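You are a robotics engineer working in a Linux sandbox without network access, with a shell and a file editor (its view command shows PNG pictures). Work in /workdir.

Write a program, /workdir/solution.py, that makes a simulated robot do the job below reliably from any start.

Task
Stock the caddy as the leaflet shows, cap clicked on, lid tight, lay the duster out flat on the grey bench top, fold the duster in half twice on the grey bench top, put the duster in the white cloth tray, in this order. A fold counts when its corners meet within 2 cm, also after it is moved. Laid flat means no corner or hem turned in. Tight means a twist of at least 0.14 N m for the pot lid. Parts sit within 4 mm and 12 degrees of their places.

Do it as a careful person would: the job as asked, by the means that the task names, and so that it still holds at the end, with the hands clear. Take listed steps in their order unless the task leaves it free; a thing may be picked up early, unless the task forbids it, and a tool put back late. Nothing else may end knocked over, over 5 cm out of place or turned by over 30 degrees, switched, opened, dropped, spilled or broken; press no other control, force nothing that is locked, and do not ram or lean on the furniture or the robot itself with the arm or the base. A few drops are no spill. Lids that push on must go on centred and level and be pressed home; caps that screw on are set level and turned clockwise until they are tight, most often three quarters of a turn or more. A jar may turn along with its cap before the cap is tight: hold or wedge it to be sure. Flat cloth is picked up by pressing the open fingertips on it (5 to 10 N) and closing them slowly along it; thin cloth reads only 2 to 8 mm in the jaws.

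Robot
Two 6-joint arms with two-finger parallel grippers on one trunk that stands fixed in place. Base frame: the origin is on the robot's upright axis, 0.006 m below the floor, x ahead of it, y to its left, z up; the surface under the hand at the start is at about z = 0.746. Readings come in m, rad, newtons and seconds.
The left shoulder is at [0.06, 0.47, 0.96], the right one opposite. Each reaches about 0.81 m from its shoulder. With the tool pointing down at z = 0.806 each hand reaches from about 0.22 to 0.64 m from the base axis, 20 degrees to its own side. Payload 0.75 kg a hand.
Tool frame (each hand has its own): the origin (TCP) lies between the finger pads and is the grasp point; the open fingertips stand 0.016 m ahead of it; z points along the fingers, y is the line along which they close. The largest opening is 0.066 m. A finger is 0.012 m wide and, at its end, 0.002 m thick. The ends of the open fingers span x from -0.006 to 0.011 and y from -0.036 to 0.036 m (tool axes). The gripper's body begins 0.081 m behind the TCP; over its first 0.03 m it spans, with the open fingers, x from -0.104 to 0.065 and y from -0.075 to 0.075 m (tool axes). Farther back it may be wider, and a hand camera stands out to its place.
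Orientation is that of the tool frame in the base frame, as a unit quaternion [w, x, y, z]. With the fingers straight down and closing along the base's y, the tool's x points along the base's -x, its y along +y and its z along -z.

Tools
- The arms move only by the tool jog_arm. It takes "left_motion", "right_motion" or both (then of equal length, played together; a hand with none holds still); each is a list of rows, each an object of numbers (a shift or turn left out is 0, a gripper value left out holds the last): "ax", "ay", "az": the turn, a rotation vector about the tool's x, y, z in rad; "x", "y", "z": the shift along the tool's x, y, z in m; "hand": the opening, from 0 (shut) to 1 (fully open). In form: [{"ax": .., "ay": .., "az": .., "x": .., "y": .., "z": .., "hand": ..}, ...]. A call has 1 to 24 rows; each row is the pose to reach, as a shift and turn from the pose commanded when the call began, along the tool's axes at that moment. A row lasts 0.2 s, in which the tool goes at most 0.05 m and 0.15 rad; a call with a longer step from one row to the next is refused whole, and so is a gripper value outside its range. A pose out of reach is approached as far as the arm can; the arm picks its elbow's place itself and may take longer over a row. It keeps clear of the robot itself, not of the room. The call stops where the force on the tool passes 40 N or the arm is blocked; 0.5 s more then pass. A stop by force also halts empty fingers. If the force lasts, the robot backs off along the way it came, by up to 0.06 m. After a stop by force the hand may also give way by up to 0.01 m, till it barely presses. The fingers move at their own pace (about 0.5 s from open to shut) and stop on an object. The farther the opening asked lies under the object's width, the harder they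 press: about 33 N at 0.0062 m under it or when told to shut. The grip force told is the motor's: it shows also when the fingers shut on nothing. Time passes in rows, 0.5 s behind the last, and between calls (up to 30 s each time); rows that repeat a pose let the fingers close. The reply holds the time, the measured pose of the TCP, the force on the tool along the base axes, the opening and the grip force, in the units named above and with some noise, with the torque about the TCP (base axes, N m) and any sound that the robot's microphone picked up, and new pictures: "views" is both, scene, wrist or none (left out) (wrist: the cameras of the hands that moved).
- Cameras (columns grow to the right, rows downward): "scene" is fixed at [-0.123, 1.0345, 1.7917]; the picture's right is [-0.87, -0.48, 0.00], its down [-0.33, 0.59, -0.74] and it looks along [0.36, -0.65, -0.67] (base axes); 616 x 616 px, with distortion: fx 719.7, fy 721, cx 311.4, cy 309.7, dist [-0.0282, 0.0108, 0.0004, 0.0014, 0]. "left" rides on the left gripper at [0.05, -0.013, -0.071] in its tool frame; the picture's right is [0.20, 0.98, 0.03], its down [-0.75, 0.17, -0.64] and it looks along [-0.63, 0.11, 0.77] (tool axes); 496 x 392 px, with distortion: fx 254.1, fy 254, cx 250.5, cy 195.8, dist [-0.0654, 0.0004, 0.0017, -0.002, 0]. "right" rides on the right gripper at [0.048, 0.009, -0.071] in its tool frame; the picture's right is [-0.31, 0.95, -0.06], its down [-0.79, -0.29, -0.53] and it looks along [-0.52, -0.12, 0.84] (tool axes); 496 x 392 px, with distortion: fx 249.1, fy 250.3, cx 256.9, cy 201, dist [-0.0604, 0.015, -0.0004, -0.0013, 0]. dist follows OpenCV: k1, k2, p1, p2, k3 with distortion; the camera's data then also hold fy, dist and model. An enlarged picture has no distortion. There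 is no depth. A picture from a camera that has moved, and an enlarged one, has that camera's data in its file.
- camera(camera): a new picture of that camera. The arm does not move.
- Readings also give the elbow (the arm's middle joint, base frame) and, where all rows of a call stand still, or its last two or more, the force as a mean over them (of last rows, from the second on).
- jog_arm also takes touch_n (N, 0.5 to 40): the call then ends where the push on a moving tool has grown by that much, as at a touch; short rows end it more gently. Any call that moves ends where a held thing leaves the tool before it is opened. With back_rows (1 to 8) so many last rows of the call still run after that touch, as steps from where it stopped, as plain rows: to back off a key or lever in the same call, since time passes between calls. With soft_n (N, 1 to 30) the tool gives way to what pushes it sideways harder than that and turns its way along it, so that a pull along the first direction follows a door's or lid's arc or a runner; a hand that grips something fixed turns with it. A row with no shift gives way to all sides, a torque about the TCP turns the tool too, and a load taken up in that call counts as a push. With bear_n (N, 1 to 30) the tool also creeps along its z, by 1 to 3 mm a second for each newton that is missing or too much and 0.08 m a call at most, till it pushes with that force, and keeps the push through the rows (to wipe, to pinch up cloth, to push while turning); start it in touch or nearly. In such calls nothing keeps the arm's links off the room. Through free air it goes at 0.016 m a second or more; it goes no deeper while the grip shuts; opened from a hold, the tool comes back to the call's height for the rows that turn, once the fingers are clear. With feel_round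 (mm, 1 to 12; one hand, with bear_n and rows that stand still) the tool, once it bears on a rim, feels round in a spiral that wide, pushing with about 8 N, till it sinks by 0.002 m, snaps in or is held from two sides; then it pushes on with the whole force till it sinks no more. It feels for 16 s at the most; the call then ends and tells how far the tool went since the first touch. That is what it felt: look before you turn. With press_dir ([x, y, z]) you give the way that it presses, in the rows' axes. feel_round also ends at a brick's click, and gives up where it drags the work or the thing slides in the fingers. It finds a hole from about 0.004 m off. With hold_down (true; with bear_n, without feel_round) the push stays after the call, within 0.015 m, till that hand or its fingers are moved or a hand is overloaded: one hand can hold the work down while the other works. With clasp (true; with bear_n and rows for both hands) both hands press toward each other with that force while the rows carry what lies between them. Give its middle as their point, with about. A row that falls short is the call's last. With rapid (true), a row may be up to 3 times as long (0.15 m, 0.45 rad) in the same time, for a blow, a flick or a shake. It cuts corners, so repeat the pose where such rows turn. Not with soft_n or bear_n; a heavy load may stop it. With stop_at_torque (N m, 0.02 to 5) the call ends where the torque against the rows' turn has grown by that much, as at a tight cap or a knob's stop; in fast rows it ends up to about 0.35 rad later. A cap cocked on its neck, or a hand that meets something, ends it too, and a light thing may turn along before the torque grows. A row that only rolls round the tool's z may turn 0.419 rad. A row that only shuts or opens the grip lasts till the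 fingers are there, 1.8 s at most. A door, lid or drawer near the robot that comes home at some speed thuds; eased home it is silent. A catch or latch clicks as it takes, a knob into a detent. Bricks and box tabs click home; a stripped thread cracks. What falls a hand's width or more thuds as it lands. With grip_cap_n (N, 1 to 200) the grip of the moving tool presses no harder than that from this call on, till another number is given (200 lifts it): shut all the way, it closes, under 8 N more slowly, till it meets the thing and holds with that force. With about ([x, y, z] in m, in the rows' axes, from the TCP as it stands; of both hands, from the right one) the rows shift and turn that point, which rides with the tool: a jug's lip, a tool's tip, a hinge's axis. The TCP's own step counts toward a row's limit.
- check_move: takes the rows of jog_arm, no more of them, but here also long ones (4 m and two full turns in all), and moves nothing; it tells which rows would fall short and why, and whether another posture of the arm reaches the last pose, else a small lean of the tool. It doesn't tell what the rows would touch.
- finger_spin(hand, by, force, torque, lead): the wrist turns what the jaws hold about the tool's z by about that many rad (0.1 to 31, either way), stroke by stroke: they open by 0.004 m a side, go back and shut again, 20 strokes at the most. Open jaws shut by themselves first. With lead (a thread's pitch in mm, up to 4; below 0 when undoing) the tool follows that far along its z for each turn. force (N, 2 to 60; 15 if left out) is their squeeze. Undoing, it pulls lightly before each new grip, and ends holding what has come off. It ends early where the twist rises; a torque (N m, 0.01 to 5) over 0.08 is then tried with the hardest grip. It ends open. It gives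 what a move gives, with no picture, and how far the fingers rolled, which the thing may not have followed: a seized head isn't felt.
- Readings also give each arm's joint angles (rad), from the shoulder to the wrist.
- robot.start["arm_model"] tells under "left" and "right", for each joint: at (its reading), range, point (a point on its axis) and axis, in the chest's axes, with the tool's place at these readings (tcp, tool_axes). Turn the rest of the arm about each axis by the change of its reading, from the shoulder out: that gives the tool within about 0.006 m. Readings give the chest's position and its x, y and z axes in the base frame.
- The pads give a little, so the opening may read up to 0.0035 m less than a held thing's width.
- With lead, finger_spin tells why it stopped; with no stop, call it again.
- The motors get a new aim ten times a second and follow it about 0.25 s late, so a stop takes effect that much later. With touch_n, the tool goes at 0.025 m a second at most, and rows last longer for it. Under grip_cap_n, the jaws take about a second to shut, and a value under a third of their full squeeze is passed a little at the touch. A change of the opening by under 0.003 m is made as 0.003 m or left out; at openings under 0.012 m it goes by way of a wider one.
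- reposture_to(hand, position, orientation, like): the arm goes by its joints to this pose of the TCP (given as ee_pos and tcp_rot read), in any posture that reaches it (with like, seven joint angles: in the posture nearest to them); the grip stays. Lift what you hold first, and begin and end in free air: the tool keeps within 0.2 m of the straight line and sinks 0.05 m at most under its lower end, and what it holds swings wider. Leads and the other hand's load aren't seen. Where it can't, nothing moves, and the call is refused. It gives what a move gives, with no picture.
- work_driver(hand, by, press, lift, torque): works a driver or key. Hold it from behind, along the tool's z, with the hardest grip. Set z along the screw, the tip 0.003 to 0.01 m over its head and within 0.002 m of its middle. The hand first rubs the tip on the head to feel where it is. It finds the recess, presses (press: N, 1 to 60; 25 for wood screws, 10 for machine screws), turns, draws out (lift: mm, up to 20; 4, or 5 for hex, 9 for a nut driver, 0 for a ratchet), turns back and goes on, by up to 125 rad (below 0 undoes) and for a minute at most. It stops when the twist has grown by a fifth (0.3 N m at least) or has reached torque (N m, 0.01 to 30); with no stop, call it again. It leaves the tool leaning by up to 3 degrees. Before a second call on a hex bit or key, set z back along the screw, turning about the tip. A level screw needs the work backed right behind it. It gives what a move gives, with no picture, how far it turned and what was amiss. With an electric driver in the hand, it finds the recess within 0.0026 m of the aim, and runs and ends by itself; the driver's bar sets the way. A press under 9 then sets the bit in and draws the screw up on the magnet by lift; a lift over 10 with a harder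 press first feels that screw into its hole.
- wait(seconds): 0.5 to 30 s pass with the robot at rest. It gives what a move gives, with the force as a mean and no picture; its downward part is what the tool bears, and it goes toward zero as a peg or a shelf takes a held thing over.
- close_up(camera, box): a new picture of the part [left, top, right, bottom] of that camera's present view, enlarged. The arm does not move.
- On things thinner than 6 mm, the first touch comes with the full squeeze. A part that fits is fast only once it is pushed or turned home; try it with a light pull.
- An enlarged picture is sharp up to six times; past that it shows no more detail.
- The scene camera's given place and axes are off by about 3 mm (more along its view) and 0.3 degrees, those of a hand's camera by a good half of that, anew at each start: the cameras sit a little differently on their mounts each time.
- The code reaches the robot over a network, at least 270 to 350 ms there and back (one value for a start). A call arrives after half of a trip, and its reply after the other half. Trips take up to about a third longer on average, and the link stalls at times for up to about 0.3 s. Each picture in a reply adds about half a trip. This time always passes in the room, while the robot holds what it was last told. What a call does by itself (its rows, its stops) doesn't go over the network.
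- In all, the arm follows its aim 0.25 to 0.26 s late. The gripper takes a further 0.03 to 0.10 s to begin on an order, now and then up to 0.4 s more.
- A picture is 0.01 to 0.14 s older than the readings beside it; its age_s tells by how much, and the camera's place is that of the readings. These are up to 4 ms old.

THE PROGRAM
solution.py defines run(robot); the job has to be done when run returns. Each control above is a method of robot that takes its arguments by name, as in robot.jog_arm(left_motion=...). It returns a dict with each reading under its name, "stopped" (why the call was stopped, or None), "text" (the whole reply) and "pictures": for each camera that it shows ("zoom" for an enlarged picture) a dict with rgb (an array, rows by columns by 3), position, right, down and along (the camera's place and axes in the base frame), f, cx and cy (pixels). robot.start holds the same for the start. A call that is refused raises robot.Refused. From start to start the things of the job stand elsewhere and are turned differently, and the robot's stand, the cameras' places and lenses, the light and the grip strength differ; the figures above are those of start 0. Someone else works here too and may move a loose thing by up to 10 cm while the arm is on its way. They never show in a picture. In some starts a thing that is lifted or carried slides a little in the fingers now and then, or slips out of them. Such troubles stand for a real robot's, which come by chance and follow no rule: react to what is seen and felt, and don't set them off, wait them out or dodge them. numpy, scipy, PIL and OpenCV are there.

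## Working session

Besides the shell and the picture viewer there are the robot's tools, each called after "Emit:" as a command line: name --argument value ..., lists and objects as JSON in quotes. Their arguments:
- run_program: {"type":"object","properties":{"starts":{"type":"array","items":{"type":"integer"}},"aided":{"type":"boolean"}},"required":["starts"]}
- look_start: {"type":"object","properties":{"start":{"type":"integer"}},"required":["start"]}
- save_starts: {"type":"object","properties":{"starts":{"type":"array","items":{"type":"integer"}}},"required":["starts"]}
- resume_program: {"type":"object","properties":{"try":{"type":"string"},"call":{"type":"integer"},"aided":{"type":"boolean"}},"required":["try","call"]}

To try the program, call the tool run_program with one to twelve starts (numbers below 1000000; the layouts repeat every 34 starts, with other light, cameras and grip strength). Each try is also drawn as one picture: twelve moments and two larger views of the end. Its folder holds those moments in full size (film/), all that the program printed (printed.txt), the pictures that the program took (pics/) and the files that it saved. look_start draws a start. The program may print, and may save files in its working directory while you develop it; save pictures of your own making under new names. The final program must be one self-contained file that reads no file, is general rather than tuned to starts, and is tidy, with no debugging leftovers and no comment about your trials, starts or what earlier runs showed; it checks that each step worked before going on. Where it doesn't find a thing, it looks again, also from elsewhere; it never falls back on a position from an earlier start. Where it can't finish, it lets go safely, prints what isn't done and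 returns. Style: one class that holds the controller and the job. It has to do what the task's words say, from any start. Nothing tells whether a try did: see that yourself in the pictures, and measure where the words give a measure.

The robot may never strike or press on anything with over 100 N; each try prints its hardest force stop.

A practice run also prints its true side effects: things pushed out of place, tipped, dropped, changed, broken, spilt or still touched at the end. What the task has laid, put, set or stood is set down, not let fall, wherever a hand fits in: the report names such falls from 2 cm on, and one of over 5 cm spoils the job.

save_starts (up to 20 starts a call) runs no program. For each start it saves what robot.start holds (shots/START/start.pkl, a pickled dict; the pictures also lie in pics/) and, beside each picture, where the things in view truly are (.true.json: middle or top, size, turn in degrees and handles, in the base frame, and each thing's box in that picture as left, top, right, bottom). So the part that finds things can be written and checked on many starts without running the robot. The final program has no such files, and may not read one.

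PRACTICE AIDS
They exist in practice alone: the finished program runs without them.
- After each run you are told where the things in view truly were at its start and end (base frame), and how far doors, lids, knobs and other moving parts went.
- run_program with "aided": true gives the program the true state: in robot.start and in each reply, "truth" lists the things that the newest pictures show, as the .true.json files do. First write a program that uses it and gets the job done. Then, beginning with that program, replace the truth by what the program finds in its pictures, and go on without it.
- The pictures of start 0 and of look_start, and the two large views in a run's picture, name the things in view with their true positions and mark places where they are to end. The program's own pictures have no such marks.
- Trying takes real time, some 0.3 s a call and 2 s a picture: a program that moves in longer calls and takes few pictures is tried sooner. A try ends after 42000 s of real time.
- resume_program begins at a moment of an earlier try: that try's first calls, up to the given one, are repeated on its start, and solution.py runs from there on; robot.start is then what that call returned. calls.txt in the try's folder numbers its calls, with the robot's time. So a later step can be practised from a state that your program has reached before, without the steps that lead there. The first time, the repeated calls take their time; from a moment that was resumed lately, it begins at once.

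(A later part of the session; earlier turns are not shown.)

```bash
cd /workdir; export PYTHONPATH=$PYTHONPATH:.; python dev/show.py find_bench bench_margin survey; grep -h '^\[430 .*cloth' runs/140_start153/notes.txt; grep -h '^\[416 .*cloth' runs/140_start180/notes.txt;  python - <<'E'
from dev.util import *
j=state('140_start178','cal');print(j.bench)
im=cv2.imread('runs/140_start178/pics/'+sorted(f for f in __import__('os').listdir('runs/140_start178/pics') if 'scene.png' in f)[0])
V_=views('140_start178');n=[n for n in V_ if V_[n][1]['control']=='camera' and V_[n][1]['args']['camera']=='scene'][0];v=load(V_[n]);im=bgr(v['image'])
g=level_grid(j.bench[:3,3],0.9,0.004).reshape(-1,3);g=g[np.abs(j.bench_margin(g))<.002]
for p in project(v,g): cv2.circle(im,tuple(int(x) for x in p),1,(255,0,255),-1)
cv2.imwrite('tmp/a.png',im)
E
python tmp/show.py 3 620 tmp/a.png runs/140_start153/fit_430_cloth.jpg runs/140_start180/fit_416_cloth.jpg
```

```text
    def find_bench(self):
        view = self.look("scene")
        grid = level_grid(np.array([0.55, 0.0, self.level]), 1.1, 0.01)
        pixels = project(view, grid)
        pale = np.maximum(tint(view, "grey"), ramp(view["hsv"][..., 2], 0.7, 0.9)).astype(np.float32)
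        edges = contrast(*(extreme(sample(view["image"], pixels), np.ones((3, 3))) for extreme in (cv2.dilate, cv2.erode)))
        chart = np.dstack([(sample(pale, pixels) - 0.5) * in_picture(view, pixels, 6),
                           edges * cv2.dilate(sample(tint(view, "grey"), pixels), np.ones((5, 5))) * in_picture(view, pixels, 12)])
        allowed = (np.abs(grid[..., 0] - 0.55) < 0.25) & (np.abs(grid[..., 1]) < 0.6)
        self.bench = match_pattern(chart, grid, bench_pattern, 0.75, np.arange(-2.5, -0.6, 0.025), allowed)[0][1]
    def bench_margin(self, spots):
        """How far places lie inside the bench's edges."""
        x, y, _ = np.moveaxis(carry(inverse(self.bench), spots), -1, 0)
        return np.minimum(-outside_box(x, y, BENCH_SIZE) - 0.01, spots[..., 0] - PLATFORM_EDGE - 0.04)
    def survey(self, names, near, limit):
        """Look for things that stand on the bench until all are found."""
        for name in names:
            self.place.pop(name, None)
        for camera, view in itertools.islice(self.outlooks(near), limit):
            for name in names:
                if name not in self.place:
                    self.search(name, camera, view)
            if all(name in self.place for name in names):
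                break
[430 822.0] cloth area 0.978 sides [349. 270. 357. 270.] dent 9 | (0.96, 11) [[281, 206, 1], [323, -124, 1], [583, -125, 1], [537, 227, 1]] 
[416 795.5] cloth area 0.987 sides [353. 273. 358. 269.] dent 8 | (0.97, 14) [[271, 157, 1], [272, -193, 6], [541, -181, 1], [519, 173, 1]] 
[[ 0.34  0.94  0.    0.74]
 [-0.94  0.34  0.   -0.54]
 [ 0.    0.    1.    0.73]
 [ 0.    0.    0.    1.  ]]
```

View /workdir/tmp/o.png

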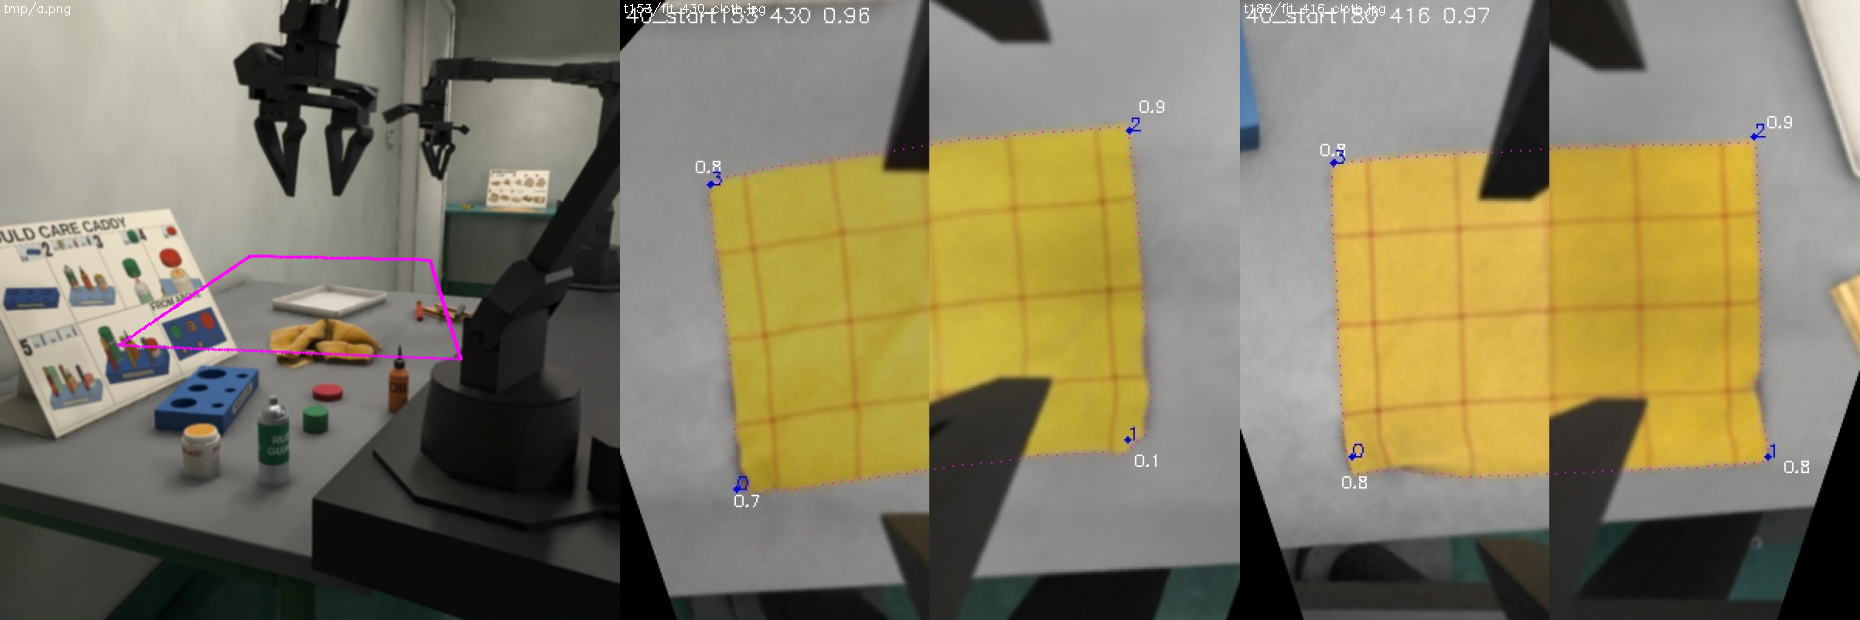

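```bash
cd /workdir; export PYTHONPATH=$PYTHONPATH:.; python dev/show.py bench_pattern match_pattern tint calibrate outlooks search look; grep -n 'BENCH_SIZE\|PLATFORM_' src/10_head.py; grep -n 'bench_margin\|self.bench\b' src/*.py | cut -c1-150
```

```text
def bench_pattern(x, y):
    """Where the bench makes a view pale, and where it makes edges."""
    out = outside_box(x, y, BENCH_SIZE)
    return np.dstack([np.where(out < 0, 1.0 * (out > -0.06), -1.0 * (out < 0.04) * (y < 0.2)),
                      ramp(np.abs(out), 0.012, 0.002) - 0.3 * (np.abs(out + 0.035) < 0.015)])
def match_pattern(chart, grid, pattern, half, yaws, allowed=True):
    """For each yaw the best place of a level pattern in a chart with as many layers: (score, pose), the best first."""
    local = level_grid(np.zeros(3), half, grid[0, 1, 0] - grid[0, 0, 0])
    found = []
    for yaw in yaws:
        x, y, _ = np.moveaxis(local @ about_z(yaw), -1, 0)
        score = sum(cv2.filter2D(layer, -1, weights / weights[weights > 0].sum(), borderType=cv2.BORDER_CONSTANT)
                    for layer, weights in zip(cv2.split(np.float32(chart)), cv2.split(np.float32(pattern(x, y)))))
        best = np.unravel_index((score + 9 * allowed).argmax(), score.shape)
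        found.append((score[best], pose(about_z(yaw), grid[best])))
    return sorted(found, key=lambda entry: -entry[0])
def tint(view, colour):
    """How well each pixel fits a colour, from 0 to 1."""
    if colour not in view:
        hue, saturation, value = cv2.split(view["hsv"])
        if colour == "black":
            share = ramp(value, 0.48, 0.34) * ramp(saturation * value, 0.14, 0.08)
        elif colour == "light":
            share = 2 * np.clip(value * (1 - saturation) - 0.8, 0, 1)
        elif colour == "grey":
            share = ramp(value, 0.45, 0.62) * ramp(saturation, 0.2, 0.1)
        elif colour == "not blue":
            share = 1 - ramp(np.abs(hue - HUES["blue"][0]), 30, 22) * ramp(saturation, 0.35, 0.5)
        elif colour == "slate":
            share = ramp(value, 0.08, 0.16) * ramp(value, 1.25, 1.05) * ramp(saturation, 0.3, 0.15)
        else:
            middle, spread, least = HUES[colour]
            saturation = saturation + 0.3 * np.maximum(value - 1.5, 0)
            share = (ramp(np.abs((hue - middle + 180) % 360 - 180), spread + 4, spread - 4)
                     * ramp(saturation, least - 0.07, least + 0.07) * ramp(saturation * value, 0.03, 0.08))
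            if colour == "blue":
                share = share * saturation * value
                strong = share[share > 0.15]
                share = np.minimum(share / (np.percentile(strong, 80) if strong.size > 30 else 1.0), 1.2)
        view[colour] = share.astype(np.float32)
    return view[colour]
    def calibrate(self, hand):
        """Find how an arm stands, where its joints' zeros lie and how its camera sits."""
        mount, sightings = self.told_mount[hand], []
        spread = np.array([0.005, 0.005, 0.02, 0.008, 0.008, 0.004, 0.008, 0.008, 0.05, 0.04, 0.05,
                           0.002, 0.002, 0.002, 0.0015, 0.0015, 0.002])

        def adopt(x):
            x = x * spread
            self.stand[hand] = shifted(hinge(turn(x[:3]), SHOULDER[hand]), x[3:6])
            self.zero[hand], self.mount[hand] = np.r_[0.0, x[6:11]], mount @ nudge(x[11:])

        def misfit(x):
            adopt(x)
            return np.concatenate([root @ six_of(inverse(self.tool(hand, q) @ self.mount[hand] @ seen) @ caddy)
                                   for q, seen, root, caddy in sightings] + [x])

        x = np.zeros(len(spread))
        adopt(x)
        for q in self.calibration_postures(hand, 7):
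            self.travel(hand, q)
            if len(sightings) < 2:
                self.balance(hand, self.place["caddy"][:3, 3] - 0.1 * EX)
            view = self.look(hand, self.caddy_corners(), 14 if len(sightings) > 1 else 34)
            frame, shares, information = align_caddy(view, self.place["caddy"])
            self.note('calib', hand, shares, (frame - self.place["caddy"])[:3, 3] * 1000)  #D
            if shares[0] > 0.55:
                doubt = np.linalg.inv(information) + np.diag([5e-4] * 3 + [2e-4] * 3) ** 2
                sightings.append((self.q[hand], inverse(view["frame"]) @ frame,
                                  np.linalg.cholesky(np.linalg.inv(doubt)).T, self.place["caddy"]))
                x = least_squares(misfit, x, loss="soft_l1", f_scale=3.0, max_nfev=12).x
                adopt(x)
        self.note('calibrated', hand, len(sightings), np.degrees(self.zero[hand]), x, np.abs(misfit(x)[:-17]).max(initial=0))  #D
        return len(sightings) >= 4
    def outlooks(self, near):
        """Ever new views of the bench, as (camera, view), beginning near a place."""
        area = self.work_area(0.05)
        area = area[(self.bench_margin(area) > 0) & (area[:, 0] < 0.72)]
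        nearness = 0.12 + np.exp(-(length(area - near) / 0.25) ** 2)
        self.park(np.repeat(area, np.round(8 * nearness).astype(int), 0))
        yield "scene", self.look("scene")
        spot = near
        for count in itertools.count():
            hand = self.nearer_hand(spot)
            if not self.held[hand] and self.hover(hand, spot, 0.34, 0.6 * (count % 3 - 1)):
                yield hand, self.look(hand)
            nearness *= 1 - 0.9 * np.exp(-(length(area - spot) / 0.17) ** 2)
            spot = area[(np.exp(-(length(area[:, None] - area) / 0.12) ** 2) @ nearness).argmax()]
            if count > 30:
                return
    def search(self, name, camera, view):
        """Look for a thing all over a view, and note its place if it is there."""
        if name == "duster":
            return self.search_duster(view)
        guesses = [(score * self.credit(name, guess) * (0.55 if self.shows_other(name, view, guess) else 1.0), guess)
                   for score, guess in self.guesses(name, view, self.work_area(0.004 if name in BANDS else 0.008))]
        best = (0.0, None)
        for score, guess in sorted(guesses, key=lambda entry: -entry[0])[:3]:
            if score > {"oil": 0.3}.get(name, 0.4 if name in BANDS else 0.25) and best[0] < 0.72:
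                self.note('   first', score)  #D
                score, frame = self.confirm(name, camera, guess)
                best = max(best, (score * self.credit(name, frame), frame), key=lambda entry: entry[0])
        least = {"pot": 0.7, "can": 0.55, "oil": 0.55}.get(name, 0.6 if name in BANDS else 0.3)
        if best[0] > least - 0.04 * min(self.mishaps, 4):
            self.place[name] = best[1]
    def look(self, camera, points=None, margin=6):
        """A new view of a camera: all of it, or enlarged on some points."""
        if points is None:
            picture = self.call("camera", camera=camera)["pictures"][camera]
        else:
            size = np.array(self.wide[camera]["rgb"].shape[1::-1])
            pixels = np.clip(self.wide_pixels(camera, points), 0, size)
            half = np.clip(np.ptp(pixels, axis=0) / 2 + margin, size / 12, size / 2 - 1)
            middle = np.clip((pixels.min(0) + pixels.max(0)) / 2, half, size - 1 - half)
            box = [int(value) for value in np.r_[middle - half, middle + half]]
            picture = self.call("close_up", camera=camera, box=box)["pictures"]["zoom"]
        grey = self.grey[camera, points is not None]
        if camera == "scene":
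            return make_view(picture, self.scene_frame, grey)
        tool = camera_pose(picture) @ inverse(self.told_mount[camera])
        self.q[camera] = self.sharpen(camera, self.q[camera], tool)
        return make_view(picture, self.camera_frame(camera), grey)
31:PLATFORM_EDGE, PLATFORM_TOP = 0.172, 0.885
39:BENCH_SIZE = (1.18, 0.68)
src/30_control.py:21:        self.bench = None
src/40_look.py:176:        self.bench = match_pattern(chart, grid, bench_pattern, 0.75, np.arange(-2.5, -0.6, 0.025), allowed)[0][1]
src/40_look.py:178:    def bench_margin(self, spots):
src/40_look.py:180:        x, y, _ = np.moveaxis(carry(inverse(self.bench), spots), -1, 0)
src/50_find.py:34:            centres = centres[~self.on_leaflet(view, centres + probe) & (self.bench_margin(centres) > 0)]
src/50_find.py:77:        chart = sample(tint(view, "cloth"), project(view, grid)) * (self.bench_margin(grid) > -0.02)
src/50_find.py:81:            self.place["duster"] = pose(self.bench[:3, :3], grid.reshape(-1, 3)[chart.argmax()] - 0.015 * UP)
src/50_find.py:136:        area = area[(self.bench_margin(area) > 0) & (area[:, 0] < 0.72)]
src/60_stock.py:70:        good = (room > 0.04) & (reach.min(0) > 0.3) & (reach.max(0) < 0.68) & (self.bench_margin(spots) > 0.05)
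src/60_stock.py:305:            self.bench_margin(middle + 0.02 * way) - 0.03,
src/70_cloth.py:50:            return np.array([self.bench_margin(edge).min(), *(distance_to(thing, self.place[thing], edge).min() for thing in others
src/70_cloth.py:94:                   + 2 * np.maximum(0.035 - self.bench_margin(rims).min(1), 0) ** 2 + 0.5 * np.maximum(reach - 0.58, 0) ** 2
src/70_cloth.py:138:        return cloth * (self.bench_margin(grid) > -0.04) * (1 - bare) - bare
src/70_cloth.py:612:            room = min(self.bench_margin(rim).min() + 0.012,
src/90_job.py:44:        self.survey(STANDING, self.bench[:3, 3], 1)
src/90_job.py:53:            self.survey(missing, self.place["caddy"][:3, 3] / 2 + self.bench[:3, 3] / 2 - 0.1 * EX, 8)
src/90_job.py:59:            self.survey([name], self.lost.get(name, self.bench[:3, 3]), 9 + 5 * self.mishaps)
```

```bash
cd /workdir; export PYTHONPATH=$PYTHONPATH:.; python dev/show.py hover outlook balance work_area; python - <<'E'
from dev.ed import *
put('40_look.py','find_bench','''    def find_bench(self, hands=()):
        """Fit the bench, whose long side faces the robot, to the scene view and to some hands' views of its ends."""
        views, grid, chart = [self.look("scene")], level_grid(np.array([0.55, 0.0, self.level]), 1.1, 0.01), 0.0
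        for hand in hands:
            if self.hover(hand, flat(SHOULDER[hand]) + [0.33, 0.0, self.level], 0.39):
                views.append(self.look(hand))
        for view in views:
            pixels = project(view, grid)
            pale = np.maximum(tint(view, "grey"), ramp(view["hsv"][..., 2], 0.7, 0.9)).astype(np.float32)
            edges = contrast(*(extreme(sample(view["image"], pixels), np.ones((3, 3))) for extreme in (cv2.dilate, cv2.erode)))
            edges *= cv2.dilate(sample(tint(view, "grey"), pixels), np.ones((5, 5))) * in_picture(view, pixels, 12)
            chart = chart + np.dstack([(sample(pale, pixels) - 0.5) * in_picture(view, pixels, 6), edges])
        ahead = grid[..., 0] - BENCH_SIZE[1] / 2 - PLATFORM_EDGE
        allowed = (0 < ahead) & (ahead < 0.2) & (np.abs(grid[..., 1]) < 0.25)
        self.bench = match_pattern(chart, grid, bench_pattern, 0.75, np.arange(-14, 15) * 0.025 - np.pi / 2, allowed)[0][1]
        self.note('bench', self.bench[:2, 3] * 1000, np.degrees(bearing(self.bench[:, 0])), self.true('bench'))  #D
''')
E
python build.py -; cat > tmp/t3.py <<'E'
from dev.util import *
import os
seen=set();T=[]
for f in sorted(glob.glob('runs/1[0-4]*/state_*_cal.pkl'))[::-1]:
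    run=f.split('/')[1];s=int(run.split('start')[1])
    if s in seen: continue
    seen.add(s);j=state(run,'cal');j.note=lambda *a:0;V_=views(run)
    n=[n for n in V_ if V_[n][1]['control']=='camera' and V_[n][1]['args']['camera']=='scene' and n<12][-1];v=load(V_[n]);j.look=lambda c:v
    t=j.true('bench') or state(run).true('bench')
    if not t: continue
    j.find_bench();c=np.array(t.get('top',t.get('centre')));e=(j.bench[:2,3]-c[:2])*1000;a=np.degrees(bearing(j.bench[:,0]))-t['yaw'];T.append([*c[:2],t['yaw']])
    if abs(e).max()>25 or abs(a)>2.5: print(run,s%34,e.round(),round(a,1))
print(len(T),np.min(T,0),np.max(T,0))
E
python tmp/t3.py
```

```text
    def hover(self, hand, target, distance, yaw=0.0):
        q = self.outlook(hand, target, distance, yaw)
        if q is not None:
            self.travel(hand, q, OPENING)
        return q is not None
    def outlook(self, hand, target, distance, yaw=0.0):
        """A posture from which a hand's camera sees a place as nearly from above as the arm allows, or None."""
        way = bearing(target - SHOULDER[hand])
        for lean in np.arange(0, 1.3, 0.1):
            q = self.posture(hand, self.viewing_pose(hand, target, pointing_down(way + yaw, lean, way),
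                                                     distance * (1 + 0.4 * lean)))
            if joint_room(q) > 0.05 and self.clearance(hand, q) > 0.03:
                return q
        return None
    def balance(self, camera, centre):
        """Correct the white balance of a camera's plain and enlarged pictures by the bench round a place."""
        spots = level_grid(centre, 0.22, 0.008).reshape(-1, 3)
        for enlarged in (False, True):
            view = self.look(camera, spots if enlarged else None)
            colours = sample(view["image"], project(view, spots))
            colours = colours[(colours.mean(1) > 0.36) & (np.ptp(colours, axis=1) < 0.65 * colours.mean(1))]
            if len(colours) > 60:
                astray = length(unit(colours) - np.median(unit(colours), 0))
                self.grey[camera, enlarged] *= np.percentile(colours[astray <= max(0.08, np.median(astray))], 60, axis=0)
    def work_area(self, cell):
        spots = level_grid(np.array([0.48, 0.0, self.level]), 0.85, cell).reshape(-1, 3)
        reach = np.min([length(flat(spots - SHOULDER[hand])) for hand in HANDS], 0)
        return spots[(reach < 0.86) & (spots[:, 0] > 0.1)]
UNKNOWN in_tool
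unused: {'work'} set()
140_start178 8 [44. -2.] -4.1
140_start153 17 [31.  4.] -3.0
140_start150 14 [30.  1.] -3.9
133_start147 11 [ 7. 12.] 3.1
133_start146 10 [10. -5.] -3.6
133_start144 8 [24. -2.] -2.7
128_start122 20 [24. 16.] 4.0
126_start107 5 [ 7. 12.] 3.1
71 [  0.55  -0.22 -97.  ] [  0.63   0.02 -83.  ]
```

```bash
cd /workdir; export PYTHONPATH=$PYTHONPATH:.; python dev/show.py guesses; python - <<'E'
from dev.ed import *
sub('40_look.py','(np.abs(grid[..., 1]) < 0.25)','(np.abs(grid[..., 1]) < 0.3)',1)
sub('90_job.py','''        if self.refind_caddy() > 0.004:
            raise RuntimeError("the caddy was moved")
''','''        if self.refind_caddy() > 0.004:
            raise RuntimeError("the caddy was moved")
        self.find_bench(HANDS)
''',1)
sub('50_find.py','(self.bench_margin(centres) > 0)]','(self.bench_margin(centres) > -0.02 * min(self.mishaps, 2))]',1)
E
cat > tmp/z6.py <<'E'
def experiment(j):
    j.achieve(j.prepare,4);j.mark('cal');j.note('FOUND',[(n,j.miss(n,f)[1:2]) for n,f in j.place.items()])
E
python build.py tmp/z6.py
```

```text
    def guesses(self, name, view, centres):
        """Likely poses of a thing that stands on the bench."""
        outline = outline_of(name)
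        if name == "leaflet":
            probe = np.array([0.03, -0.13, 0.06])
        else:
            probe = self.extent(name, np.eye(4))[0, 2] * (0.32 if name in ("can", "oil") else 1.0) * UP
            centres = centres[~self.on_leaflet(view, centres + probe) & (self.bench_margin(centres) > 0)]
            if name in BOXES and "duster" in self.place:
                centres = centres[length(centres - self.place["duster"][:3, 3]) > 0.13]
        colour = cv2.dilate(tint(view, outline(EX + UP)[0][2]), np.ones((3, 3) if name in BANDS else (25, 25)))
        front = RADIUS[name] * unit(flat(view["eye"] - centres)) if name in ("can", "oil") else 0.0
        centres = centres[sample(colour, project(view, centres + probe + front)) > 0.15]
        if name == "oil":
            unlike_cap = cv2.erode(np.maximum(view["hsv"][..., 2] - 0.3, 2 * view["hsv"][..., 1:].prod(-1)), np.ones((3, 3)))
            centres = centres[sample(unlike_cap, project(view, centres + 0.078 * UP)) < 0.3]
        if not len(centres):
            return []
        if name in BANDS:
            return likely_poses(view, outline, centres, [0.0], 0.003)
        if name == "leaflet":
            return likely_poses(view, outline, centres, np.arange(-2.5, -0.6, 0.1), 0.008)
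        size = BOXES[name]
        grid = level_grid(centres.mean(0) + 0.8 * probe, np.abs(centres - centres.mean(0)).max() + size[0], 0.005)
        chart = sample(np.minimum(tint(view, outline(UP)[0][2]), 1), project(view, grid))
        chart *= ~self.on_leaflet(view, grid.reshape(-1, 3)).reshape(chart.shape)
        allowed, found = np.zeros(chart.shape, bool), []
        allowed[tuple(np.round((centres - grid[0, 0])[:, 1::-1] / 0.005).astype(int).T)] = True
        for _ in range(3):
            score, top = match_pattern(chart, grid, lambda x, y: slab_pattern(x, y, size), 0.7 * max(size) + 0.02,
                                       np.arange(0, np.pi, 0.1), allowed)[0]
            found.append((score, shifted(top, -0.8 * probe)))
            chart *= length(grid - top[:3, 3]) > 0.7 * max(size)
        return found
UNKNOWN in_tool
unused: {'work'} set()
```

Emit:
run_program --starts '[178,153,150,144,122,160]' --aided true

```text
start 178: the program ran to its end; ended at 121 s after 87 calls; force stops 0; side effects: none; picture: runs/141_start178/film.png
truly, at the start (base frame, m): care caddy middle [0.506, 0.292, 0.751], turned -72.0 degrees; spray can middle [0.313, 0.435, 0.787], turned -8.0 degrees; grease pot middle [0.398, 0.458, 0.762], turned 59.0 degrees; oil bottle middle [0.256, 0.177, 0.787], turned -63.0 degrees; wire brush middle [0.407, -0.386, 0.749], turned -71.0 degrees; brass rod middle [0.364, -0.401, 0.754], turned 57.0 degrees; polishing stone middle [0.317, -0.402, 0.754], turned -23.0 degrees; can cap middle [0.334, 0.29, 0.75], turned 75.0 degrees; pot lid middle [0.372, 0.174, 0.743], turned 154.0 degrees; duster middle [0.48, -0.038, 0.753], its own corners [[0.389, 0.001, 0.737], [0.392, -0.11, 0.737], [0.566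, -0.027, 0.737], [0.48, 0.084, 0.737]], 33% lying open; grey bench top top [0.566, -0.018, 0.736], turned -83.0 degrees; white cloth tray top [0.633, -0.377, 0.74], turned -98.0 degrees; tool rest middle [0.357, -0.424, 0.742], turned -123.0 degrees; cloth tray middle [0.633, -0.377, 0.749], turned -98.0 degrees
truly, at the end (base frame, m): care caddy middle [0.506, 0.292, 0.751], turned -72.0 degrees; spray can middle [0.313, 0.435, 0.787], turned -8.0 degrees; grease pot middle [0.398, 0.458, 0.762], turned 59.0 degrees; oil bottle middle [0.256, 0.177, 0.787], turned -63.0 degrees; wire brush middle [0.407, -0.386, 0.749], turned -71.0 degrees; brass rod middle [0.364, -0.401, 0.754], turned 57.0 degrees; polishing stone middle [0.317, -0.402, 0.754], turned -23.0 degrees; can cap middle [0.334, 0.29, 0.75], turned 75.0 degrees; pot lid middle [0.372, 0.174, 0.743], turned 154.0 degrees; duster middle [0.48, -0.038, 0.753], its own corners [[0.389, 0.001, 0.737], [0.392, -0.11, 0.737], [0.566, -0.027, 0.737], [0.48, 0.084, 0.737]], 33% lying open; grey bench top top [0.566, -0.018, 0.736], turned -83.0 degrees; white cloth tray top [0.633, -0.377, 0.74], turned -98.0 degrees; tool rest middle [0.357, -0.424, 0.742], turned -123.0 degrees; cloth tray middle [0.633, -0.377, 0.749], turned -98.0 degrees; leaflet middle [0.707, 0.273, 0.869], turned -90.0 degrees

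start 153: the program ran to its end; ended at 96 s after 64 calls; force stops 0; side effects: none; picture: runs/141_start153/film.png
truly, at the start (base frame, m): care caddy middle [0.447, 0.421, 0.746], turned -176.0 degrees; spray can middle [0.344, 0.3, 0.782], turned -62.0 degrees; grease pot middle [0.417, 0.064, 0.757], turned -90.0 degrees; oil bottle middle [0.582, 0.212, 0.781], turned -16.0 degrees; wire brush middle [0.379, -0.407, 0.744], turned -100.0 degrees; brass rod middle [0.337, -0.397, 0.747], turned -137.0 degrees; polishing stone middle [0.29, -0.384, 0.743], turned -136.0 degrees; can cap middle [0.518, 0.177, 0.745], turned -3.0 degrees; pot lid middle [0.34, -0.014, 0.738], turned 128.0 degrees; duster middle [0.508, -0.099, 0.75], its own corners [[0.42, -0.053, 0.732], [0.438, -0.172, 0.732], [0.585, -0.078, 0.732], [0.544, 0.025, 0.732]], 28% lying open; grey bench top top [0.559, -0.054, 0.731], turned -87.0 degrees; white cloth tray top [0.609, -0.384, 0.735], turned -95.0 degrees; tool rest middle [0.337, -0.456, 0.737], turned -137.0 degrees
truly, at the end (base frame, m): care caddy middle [0.447, 0.421, 0.746], turned -176.0 degrees; spray can middle [0.344, 0.3, 0.782], turned -62.0 degrees; grease pot middle [0.417, 0.064, 0.757], turned -90.0 degrees; oil bottle middle [0.582, 0.212, 0.781], turned -16.0 degrees; wire brush middle [0.379, -0.407, 0.744], turned -100.0 degrees; brass rod middle [0.337, -0.397, 0.747], turned -137.0 degrees; polishing stone middle [0.29, -0.384, 0.743], turned -136.0 degrees; can cap middle [0.518, 0.177, 0.745], turned -3.0 degrees; pot lid middle [0.34, -0.014, 0.738], turned 128.0 degrees; duster middle [0.508, -0.099, 0.75], its own corners [[0.42, -0.053, 0.732], [0.438, -0.172, 0.732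], [0.585, -0.078, 0.732], [0.544, 0.025, 0.732]], 28% lying open; grey bench top top [0.559, -0.054, 0.731], turned -87.0 degrees; white cloth tray top [0.609, -0.384, 0.735], turned -95.0 degrees; tool rest middle [0.337, -0.456, 0.737], turned -137.0 degrees; cloth tray middle [0.609, -0.384, 0.744], turned -95.0 degrees

start 150: the program ran to its end; ended at 101 s after 67 calls; force stops 0; side effects: none; picture: runs/141_start150/film.png
truly, at the start (base frame, m): care caddy middle [0.53, 0.322, 0.746], turned -97.0 degrees; spray can middle [0.305, 0.151, 0.782], turned -79.0 degrees; grease pot middle [0.288, -0.022, 0.757], turned 130.0 degrees; oil bottle middle [0.423, 0.102, 0.781], turned -22.0 degrees; wire brush middle [0.338, -0.376, 0.75], turned -35.0 degrees; brass rod middle [0.295, -0.381, 0.749], turned 9.0 degrees; polishing stone middle [0.237, -0.381, 0.737], turned 7.0 degrees; can cap middle [0.56, 0.122, 0.745], turned 124.0 degrees; pot lid middle [0.261, 0.222, 0.738], turned -107.0 degrees; duster middle [0.452, -0.062, 0.751], its own corners [[0.359, -0.017, 0.732], [0.386, -0.123, 0.746], [0.515, -0.054, 0.732], [0.496, 0.059, 0.739]], 24% lying open; grey bench top top [0.55, -0.061, 0.731], turned -89.0 degrees; white cloth tray top [0.572, -0.325, 0.735], turned -116.0 degrees; tool rest middle [0.319, -0.362, 0.737], turned -35.0 degrees; cloth tray middle [0.572, -0.325, 0.744], turned -116.0 degrees
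truly, at the end (base frame, m): care caddy middle [0.53, 0.322, 0.746], turned -97.0 degrees; spray can middle [0.305, 0.151, 0.782], turned -79.0 degrees; grease pot middle [0.288, -0.022, 0.757], turned 130.0 degrees; oil bottle middle [0.423, 0.102, 0.781], turned -22.0 degrees; wire brush middle [0.338, -0.376, 0.75], turned -35.0 degrees; brass rod middle [0.295, -0.381, 0.749], turned 9.0 degrees; polishing stone middle [0.237, -0.381, 0.737], turned 7.0 degrees; can cap middle [0.56, 0.122, 0.745], turned 124.0 degrees; pot lid middle [0.261, 0.222, 0.738], turned -107.0 degrees; duster middle [0.452, -0.062, 0.751], its own corners [[0.359, -0.017, 0.732], [0.386, -0.123, 0.746], [0.515, -0.054, 0.732], [0.496, 0.059, 0.739]], 24% lying open; white cloth tray top [0.572, -0.325, 0.735], turned -116.0 degrees; tool rest middle [0.319, -0.362, 0.737], turned -35.0 degrees

start 144: the program ran to its end; ended at 119 s after 69 calls; force stops 0; side effects: none; picture: runs/141_start144/film.png
truly, at the start (base frame, m): care caddy middle [0.506, 0.292, 0.754], turned -72.0 degrees; spray can middle [0.313, 0.435, 0.79], turned -8.0 degrees; grease pot middle [0.398, 0.459, 0.765], turned 59.0 degrees; oil bottle middle [0.256, 0.177, 0.789], turned -63.0 degrees; wire brush middle [0.407, -0.386, 0.752], turned -71.0 degrees; brass rod middle [0.364, -0.401, 0.757], turned 57.0 degrees; polishing stone middle [0.317, -0.402, 0.757], turned -23.0 degrees; can cap middle [0.333, 0.29, 0.752], turned 75.0 degrees; pot lid middle [0.372, 0.174, 0.745], turned 154.0 degrees; duster middle [0.48, -0.038, 0.755], its own corners [[0.389, 0.001, 0.74], [0.392, -0.11, 0.74], [0.566, -0.027, 0.74], [0.48, 0.085, 0.74]], 33% lying open; grey bench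 top top [0.566, -0.018, 0.739], turned -83.0 degrees; white cloth tray top [0.633, -0.377, 0.743], turned -98.0 degrees
truly, at the end (base frame, m): care caddy middle [0.506, 0.292, 0.754], turned -72.0 degrees; spray can middle [0.313, 0.435, 0.79], turned -8.0 degrees; grease pot middle [0.398, 0.459, 0.765], turned 59.0 degrees; oil bottle middle [0.256, 0.177, 0.789], turned -63.0 degrees; wire brush middle [0.407, -0.386, 0.752], turned -71.0 degrees; brass rod middle [0.364, -0.401, 0.757], turned 57.0 degrees; polishing stone middle [0.317, -0.402, 0.757], turned -23.0 degrees; can cap middle [0.333, 0.29, 0.752], turned 75.0 degrees; pot lid middle [0.372, 0.174, 0.745], turned 154.0 degrees; duster middle [0.48, -0.038, 0.755], its own corners [[0.389, 0.001, 0.74], [0.392, -0.11, 0.74], [0.566, -0.027, 0.74], [0.48, 0.085, 0.74]], 33% lying open; grey bench top top [0.566, -0.018, 0.739], turned -83.0 degrees; white cloth tray top [0.633, -0.377, 0.743], turned -98.0 degrees; tool rest middle [0.357, -0.424, 0.745], turned -123.0 degrees; cloth tray middle [0.633, -0.377, 0.751], turned -98.0 degrees

start 122: the program ran to its end; ended at 95 s after 68 calls; force stops 0; side effects: none; picture: runs/141_start122/film.png
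truly, at the start (base frame, m): care caddy middle [0.508, 0.262, 0.746], turned -123.0 degrees; spray can middle [0.629, 0.23, 0.781], turned -117.0 degrees; grease pot middle [0.327, 0.198, 0.757], turned -87.0 degrees; oil bottle middle [0.321, 0.143, 0.781], turned 127.0 degrees; wire brush middle [0.334, -0.314, 0.75], turned 174.0 degrees; brass rod middle [0.299, -0.276, 0.749], turned -101.0 degrees; polishing stone middle [0.239, -0.285, 0.749], turned -114.0 degrees; can cap middle [0.458, 0.459, 0.744], turned 17.0 degrees; pot lid middle [0.321, 0.057, 0.737], turned 5.0 degrees; duster middle [0.487, 0.05, 0.75], its own corners [[0.432, 0.123, 0.732], [0.39, 0.024, 0.734], [0.551, 0.036, 0.732], [0.546, 0.152, 0.732]], 25% lying open; grey bench top top [0.546, -0.006, 0.731], turned -94.0 degrees; white cloth tray top [0.491, -0.284, 0.735], turned -98.0 degrees; tool rest middle [0.284, -0.287, 0.737], turned -94.0 degrees; cloth tray middle [0.491, -0.284, 0.743], turned -98.0 degrees
truly, at the end (base frame, m): care caddy middle [0.508, 0.262, 0.746], turned -123.0 degrees; spray can middle [0.629, 0.23, 0.781], turned -117.0 degrees; grease pot middle [0.327, 0.198, 0.757], turned -87.0 degrees; oil bottle middle [0.321, 0.143, 0.781], turned 127.0 degrees; wire brush middle [0.334, -0.314, 0.75], turned 174.0 degrees; brass rod middle [0.299, -0.276, 0.749], turned -101.0 degrees; polishing stone middle [0.239, -0.285, 0.749], turned -114.0 degrees; can cap middle [0.458, 0.459, 0.744], turned 17.0 degrees; pot lid middle [0.321, 0.057, 0.737], turned 5.0 degrees; duster middle [0.487, 0.05, 0.75], its own corners [[0.432, 0.123, 0.732], [0.39, 0.024, 0.734], [0.551, 0.036, 0.732], [0.546, 0.152, 0.732]], 25% lying open; grey bench top top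 [0.546, -0.006, 0.731], turned -94.0 degrees; white cloth tray top [0.491, -0.284, 0.735], turned -98.0 degrees; tool rest middle [0.284, -0.287, 0.737], turned -94.0 degrees; cloth tray middle [0.491, -0.284, 0.743], turned -98.0 degrees

start 160: the program ran to its end; ended at 105 s after 64 calls; force stops 0; side effects: none; picture: runs/141_start160/film.png
truly, at the start (base frame, m): care caddy middle [0.549, 0.238, 0.759], turned -66.0 degrees; spray can middle [0.36, 0.155, 0.795], turned -85.0 degrees; grease pot middle [0.385, -0.016, 0.77], turned 133.0 degrees; oil bottle middle [0.334, 0.227, 0.794], turned -168.0 degrees; wire brush middle [0.36, -0.419, 0.762], turned -125.0 degrees; brass rod middle [0.314, -0.426, 0.758], turned 54.0 degrees; polishing stone middle [0.269, -0.429, 0.75], turned -146.0 degrees; can cap middle [0.454, 0.021, 0.758], turned -89.0 degrees; pot lid middle [0.554, 0.083, 0.75], turned -14.0 degrees; duster middle [0.5, -0.1, 0.762], its own corners [[0.404, -0.048, 0.75], [0.411, -0.162, 0.748], [0.569, -0.096, 0.745], [0.549, 0.02, 0.768]], 28% lying open; grey bench top top [0.595, -0.1, 0.744], turned -95.0 degrees; white cloth tray top [0.662, -0.321, 0.748], turned -93.0 degrees; tool rest middle [0.38, -0.409, 0.75], turned -125.0 degrees; cloth tray middle [0.662, -0.321, 0.757], turned -93.0 degrees
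truly, at the end (base frame, m): care caddy middle [0.549, 0.238, 0.759], turned -66.0 degrees; spray can middle [0.36, 0.155, 0.795], turned -85.0 degrees; grease pot middle [0.385, -0.016, 0.77], turned 133.0 degrees; oil bottle middle [0.334, 0.227, 0.794], turned -168.0 degrees; wire brush middle [0.36, -0.419, 0.762], turned -125.0 degrees; brass rod middle [0.314, -0.426, 0.758], turned 54.0 degrees; polishing stone middle [0.269, -0.429, 0.75], turned -146.0 degrees; can cap middle [0.454, 0.021, 0.758], turned -89.0 degrees; pot lid middle [0.554, 0.083, 0.75], turned -14.0 degrees; duster middle [0.5, -0.1, 0.762], its own corners [[0.404, -0.048, 0.75], [0.411, -0.162, 0.748], [0.569, -0.096, 0.745], [0.549, 0.02, 0.768]], 28% lying open; grey bench top top [0.595, -0.1, 0.744], turned -95.0 degrees; white cloth tray top [0.662, -0.321, 0.748], turned -93.0 degrees; tool rest middle [0.38, -0.409, 0.75], turned -125.0 degrees
```

```bash
cd /workdir; bash tmp/n.sh '141_*' ' bench |FAILED|FOUND|Error' 420 | sed "s/'name.*'centre'/c/"
```

```text
== 141_start122
[6 1.9] bench [570. 10.] -90.0 {'name': 'grey bench top', 'top': [0.546, -0.006, 0.731], 'size': [1.18, 0.68], 'yaw': -94.0}
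[68 94.2] bench [570. 0.] -91.4324 {'name': 'grey bench top', 'top': [0.546, -0.006, 0.731], 'size': [1.18, 0.68], 'yaw': -94.0}
[68 94.2] FOUND [('caddy', ([0.0, -0.0, 0.0],)), ('leaflet', ([-19.2, -0.4, 3.0],)), ('duster', ([6.4, -3.2, 8.5],)), ('tray', ([28.7, 21.1, 0.5],)), ('rest', ([-20.4, -17.8, 0.0],)), ('lid', ([-0.1, -0.6, 0.2],)), ('cap', ([-0.3, -0.2, 0.5],)), ('can', ([-0.3, 0.3, 0.5],)), ('oil', ([0.3, -0.1, -0.0],)), ('pot', ([-0.2, -0.3, 0.0],))]
== 141_start144
[7 7.9] bench [590. -20.] -85.7028 {'name': 'grey bench top', 'top': [0.566, -0.018, 0.739], 'size': [1.18, 0.68], 'yaw': -83.0}
[69 118.4] bench [580. -20.] -85.7028 {'name': 'grey bench top', 'top': [0.566, -0.018, 0.739], 'size': [1.18, 0.68], 'yaw': -83.0}
[69 118.4] FOUND [('caddy', ([-0.0, 0.0, -0.0],)), ('leaflet', ([-19.0, 3.2, 2.0],)), ('duster', ([4.7, -2.5, 11.5],)), ('tray', ([2.6, 1.1, 0.5],)), ('rest', ([24.1, 3.9, 0.0],)), ('lid', ([0.8, -0.3, 0.2],)), ('cap', ([0.7, -0.4, 0.5],)), ('can', ([-0.5, -0.4, -0.5],)), ('oil', ([1.2, -0.3, -0.0],)), ('pot', ([-0.6, 0.1, 0.0],))]
== 141_start150
[7 7.7] bench [580. -60.] -92.8648 {'name': 'grey bench top', 'top': [0.55, -0.061, 0.731], 'size': [1.18, 0.68], 'yaw': -89.0}
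[63 96.5] bench [560. -60.] -88.5676 {'name': 'grey bench top', 'top': [0.55, -0.061, 0.731], 'size': [1.18, 0.68], 'yaw': -89.0}
[67 99.2] FOUND [('caddy', ([-0.1, 0.0, 0.0],)), ('leaflet', ([-18.4, 0.7, 2.0],)), ('duster', ([15.3, -2.3, 7.5],)), ('tray', ([-1.9, 0.0, -0.5],)), ('rest', ([-4.4, 6.2, 0.0],)), ('cap', ([-0.3, 0.0, -0.5],)), ('oil', ([-0.2, -0.1, -0.0],)), ('pot', ([-1.1, -0.1, -0.0],)), ('lid', ([-0.2, 0.6, -0.8],)), ('can', ([-0.1, 0.5, -0.5],))]
== 141_start153
[6 2.8] bench [590. -50.] -90.0 {'name': 'grey bench top', 'top': [0.559, -0.054, 0.731], 'size': [1.18, 0.68], 'yaw': -87.0}
[64 95.6] bench [590. -50.] -90.0 {'name': 'grey bench top', 'top': [0.559, -0.054, 0.731], 'size': [1.18, 0.68], 'yaw': -87.0}
[64 95.6] FOUND [('caddy', ([0.0, 0.0, 0.0],)), ('leaflet', ([-17.3, 1.1, 2.0],)), ('duster', ([17.0, 4.5, 8.5],)), ('tray', ([5.0, 0.0, -0.5],)), ('rest', ([5.5, -1.0, -0.0],)), ('lid', ([3.4, -2.0, -0.8],)), ('cap', ([1.3, 0.0, -0.5],)), ('can', ([0.8, -1.2, -0.5],)), ('oil', ([0.9, 0.6, -0.0],)), ('pot', ([3.4, -1.6, 0.0],))]
== 141_start160
[7 6.9] bench [ 590. -100.] -95.7296 {'name': 'grey bench top', 'top': [0.595, -0.1, 0.744], 'size': [1.18, 0.68], 'yaw': -95.0}
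[64 103.7] bench [590. -90.] -94.2972 {'name': 'grey bench top', 'top': [0.595, -0.1, 0.744], 'size': [1.18, 0.68], 'yaw': -95.0}
[64 103.7] FOUND [('caddy', ([0.0, -0.1, -0.0],)), ('leaflet', ([-19.0, 7.1, 2.0],)), ('duster', ([15.1, 4.9, 9.5],)), ('tray', ([3.9, 1.4, -0.5],)), ('rest', ([4.5, 1.9, 0.0],)), ('lid', ([1.0, 0.8, 0.2],)), ('cap', ([0.7, -0.0, -0.5],)), ('can', ([0.6, -0.9, -0.5],)), ('oil', ([0.1, -1.6, -0.0],)), ('pot', ([1.5, -0.7, 0.0],))]
== 141_start178
[6 2.8] bench [610. -20.] -87.1352 {'name': 'grey bench top', 'top': [0.566, -0.018, 0.736], 'size': [1.18, 0.68], 'yaw': -83.0}
[66 92.9] bench [620. -10.] -84.2704 {'name': 'grey bench top', 'top': [0.566, -0.018, 0.736], 'size': [1.18, 0.68], 'yaw': -83.0}
[87 120.0] FOUND [('caddy', ([0.0, -0.1, 0.0],)), ('leaflet', ([-12.9, -5.7, 2.0],)), ('duster', ([11.4, -11.4, 10.5],)), ('tray', ([30.6, 23.6, -0.5],)), ('rest', ([-0.7, 13.0, 0.0],)), ('lid', ([0.5, -0.5, -0.8],)), ('cap', ([-0.3, -0.6, -0.5],)), ('can', ([-0.7, -0.4, -0.5],)), ('pot', ([-0.3, -0.5, 0.0],))]
```

```bash
cd /workdir; export PYTHONPATH=$PYTHONPATH:.; cat > tmp/t4.py <<'E'
from dev.util import *
rows=[]
for s in (178,153,122):
    run=f'141_start{s}';j=state(run,'cal');V_=views(run)
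    n=[int(l[1:].split()[0]) for l in open(f'runs/{run}/notes.txt') if '] bench' in l][-1]
    ns=[k for k in V_ if k<=n][-3:]
    ims=[topdown(load(V_[k]),[.55,0,j.level],.8,.003)[100:-30] for k in ns]
    rows.append(np.hstack(ims))
cv2.imwrite('tmp/o.png',np.vstack(rows))
E
python tmp/t4.py; python dev/show.py contrast in_picture
```

```text
def contrast(first, second):
    """How plainly two colours differ, from 0 to 1."""
    step = length(first - second) / (0.3 + 0.2 * length(first + second))
    return step / (step + 0.12)
def in_picture(view, pixels, margin=2):
    return ((pixels >= margin) & (pixels < view["size"] - margin)).all(-1)
```

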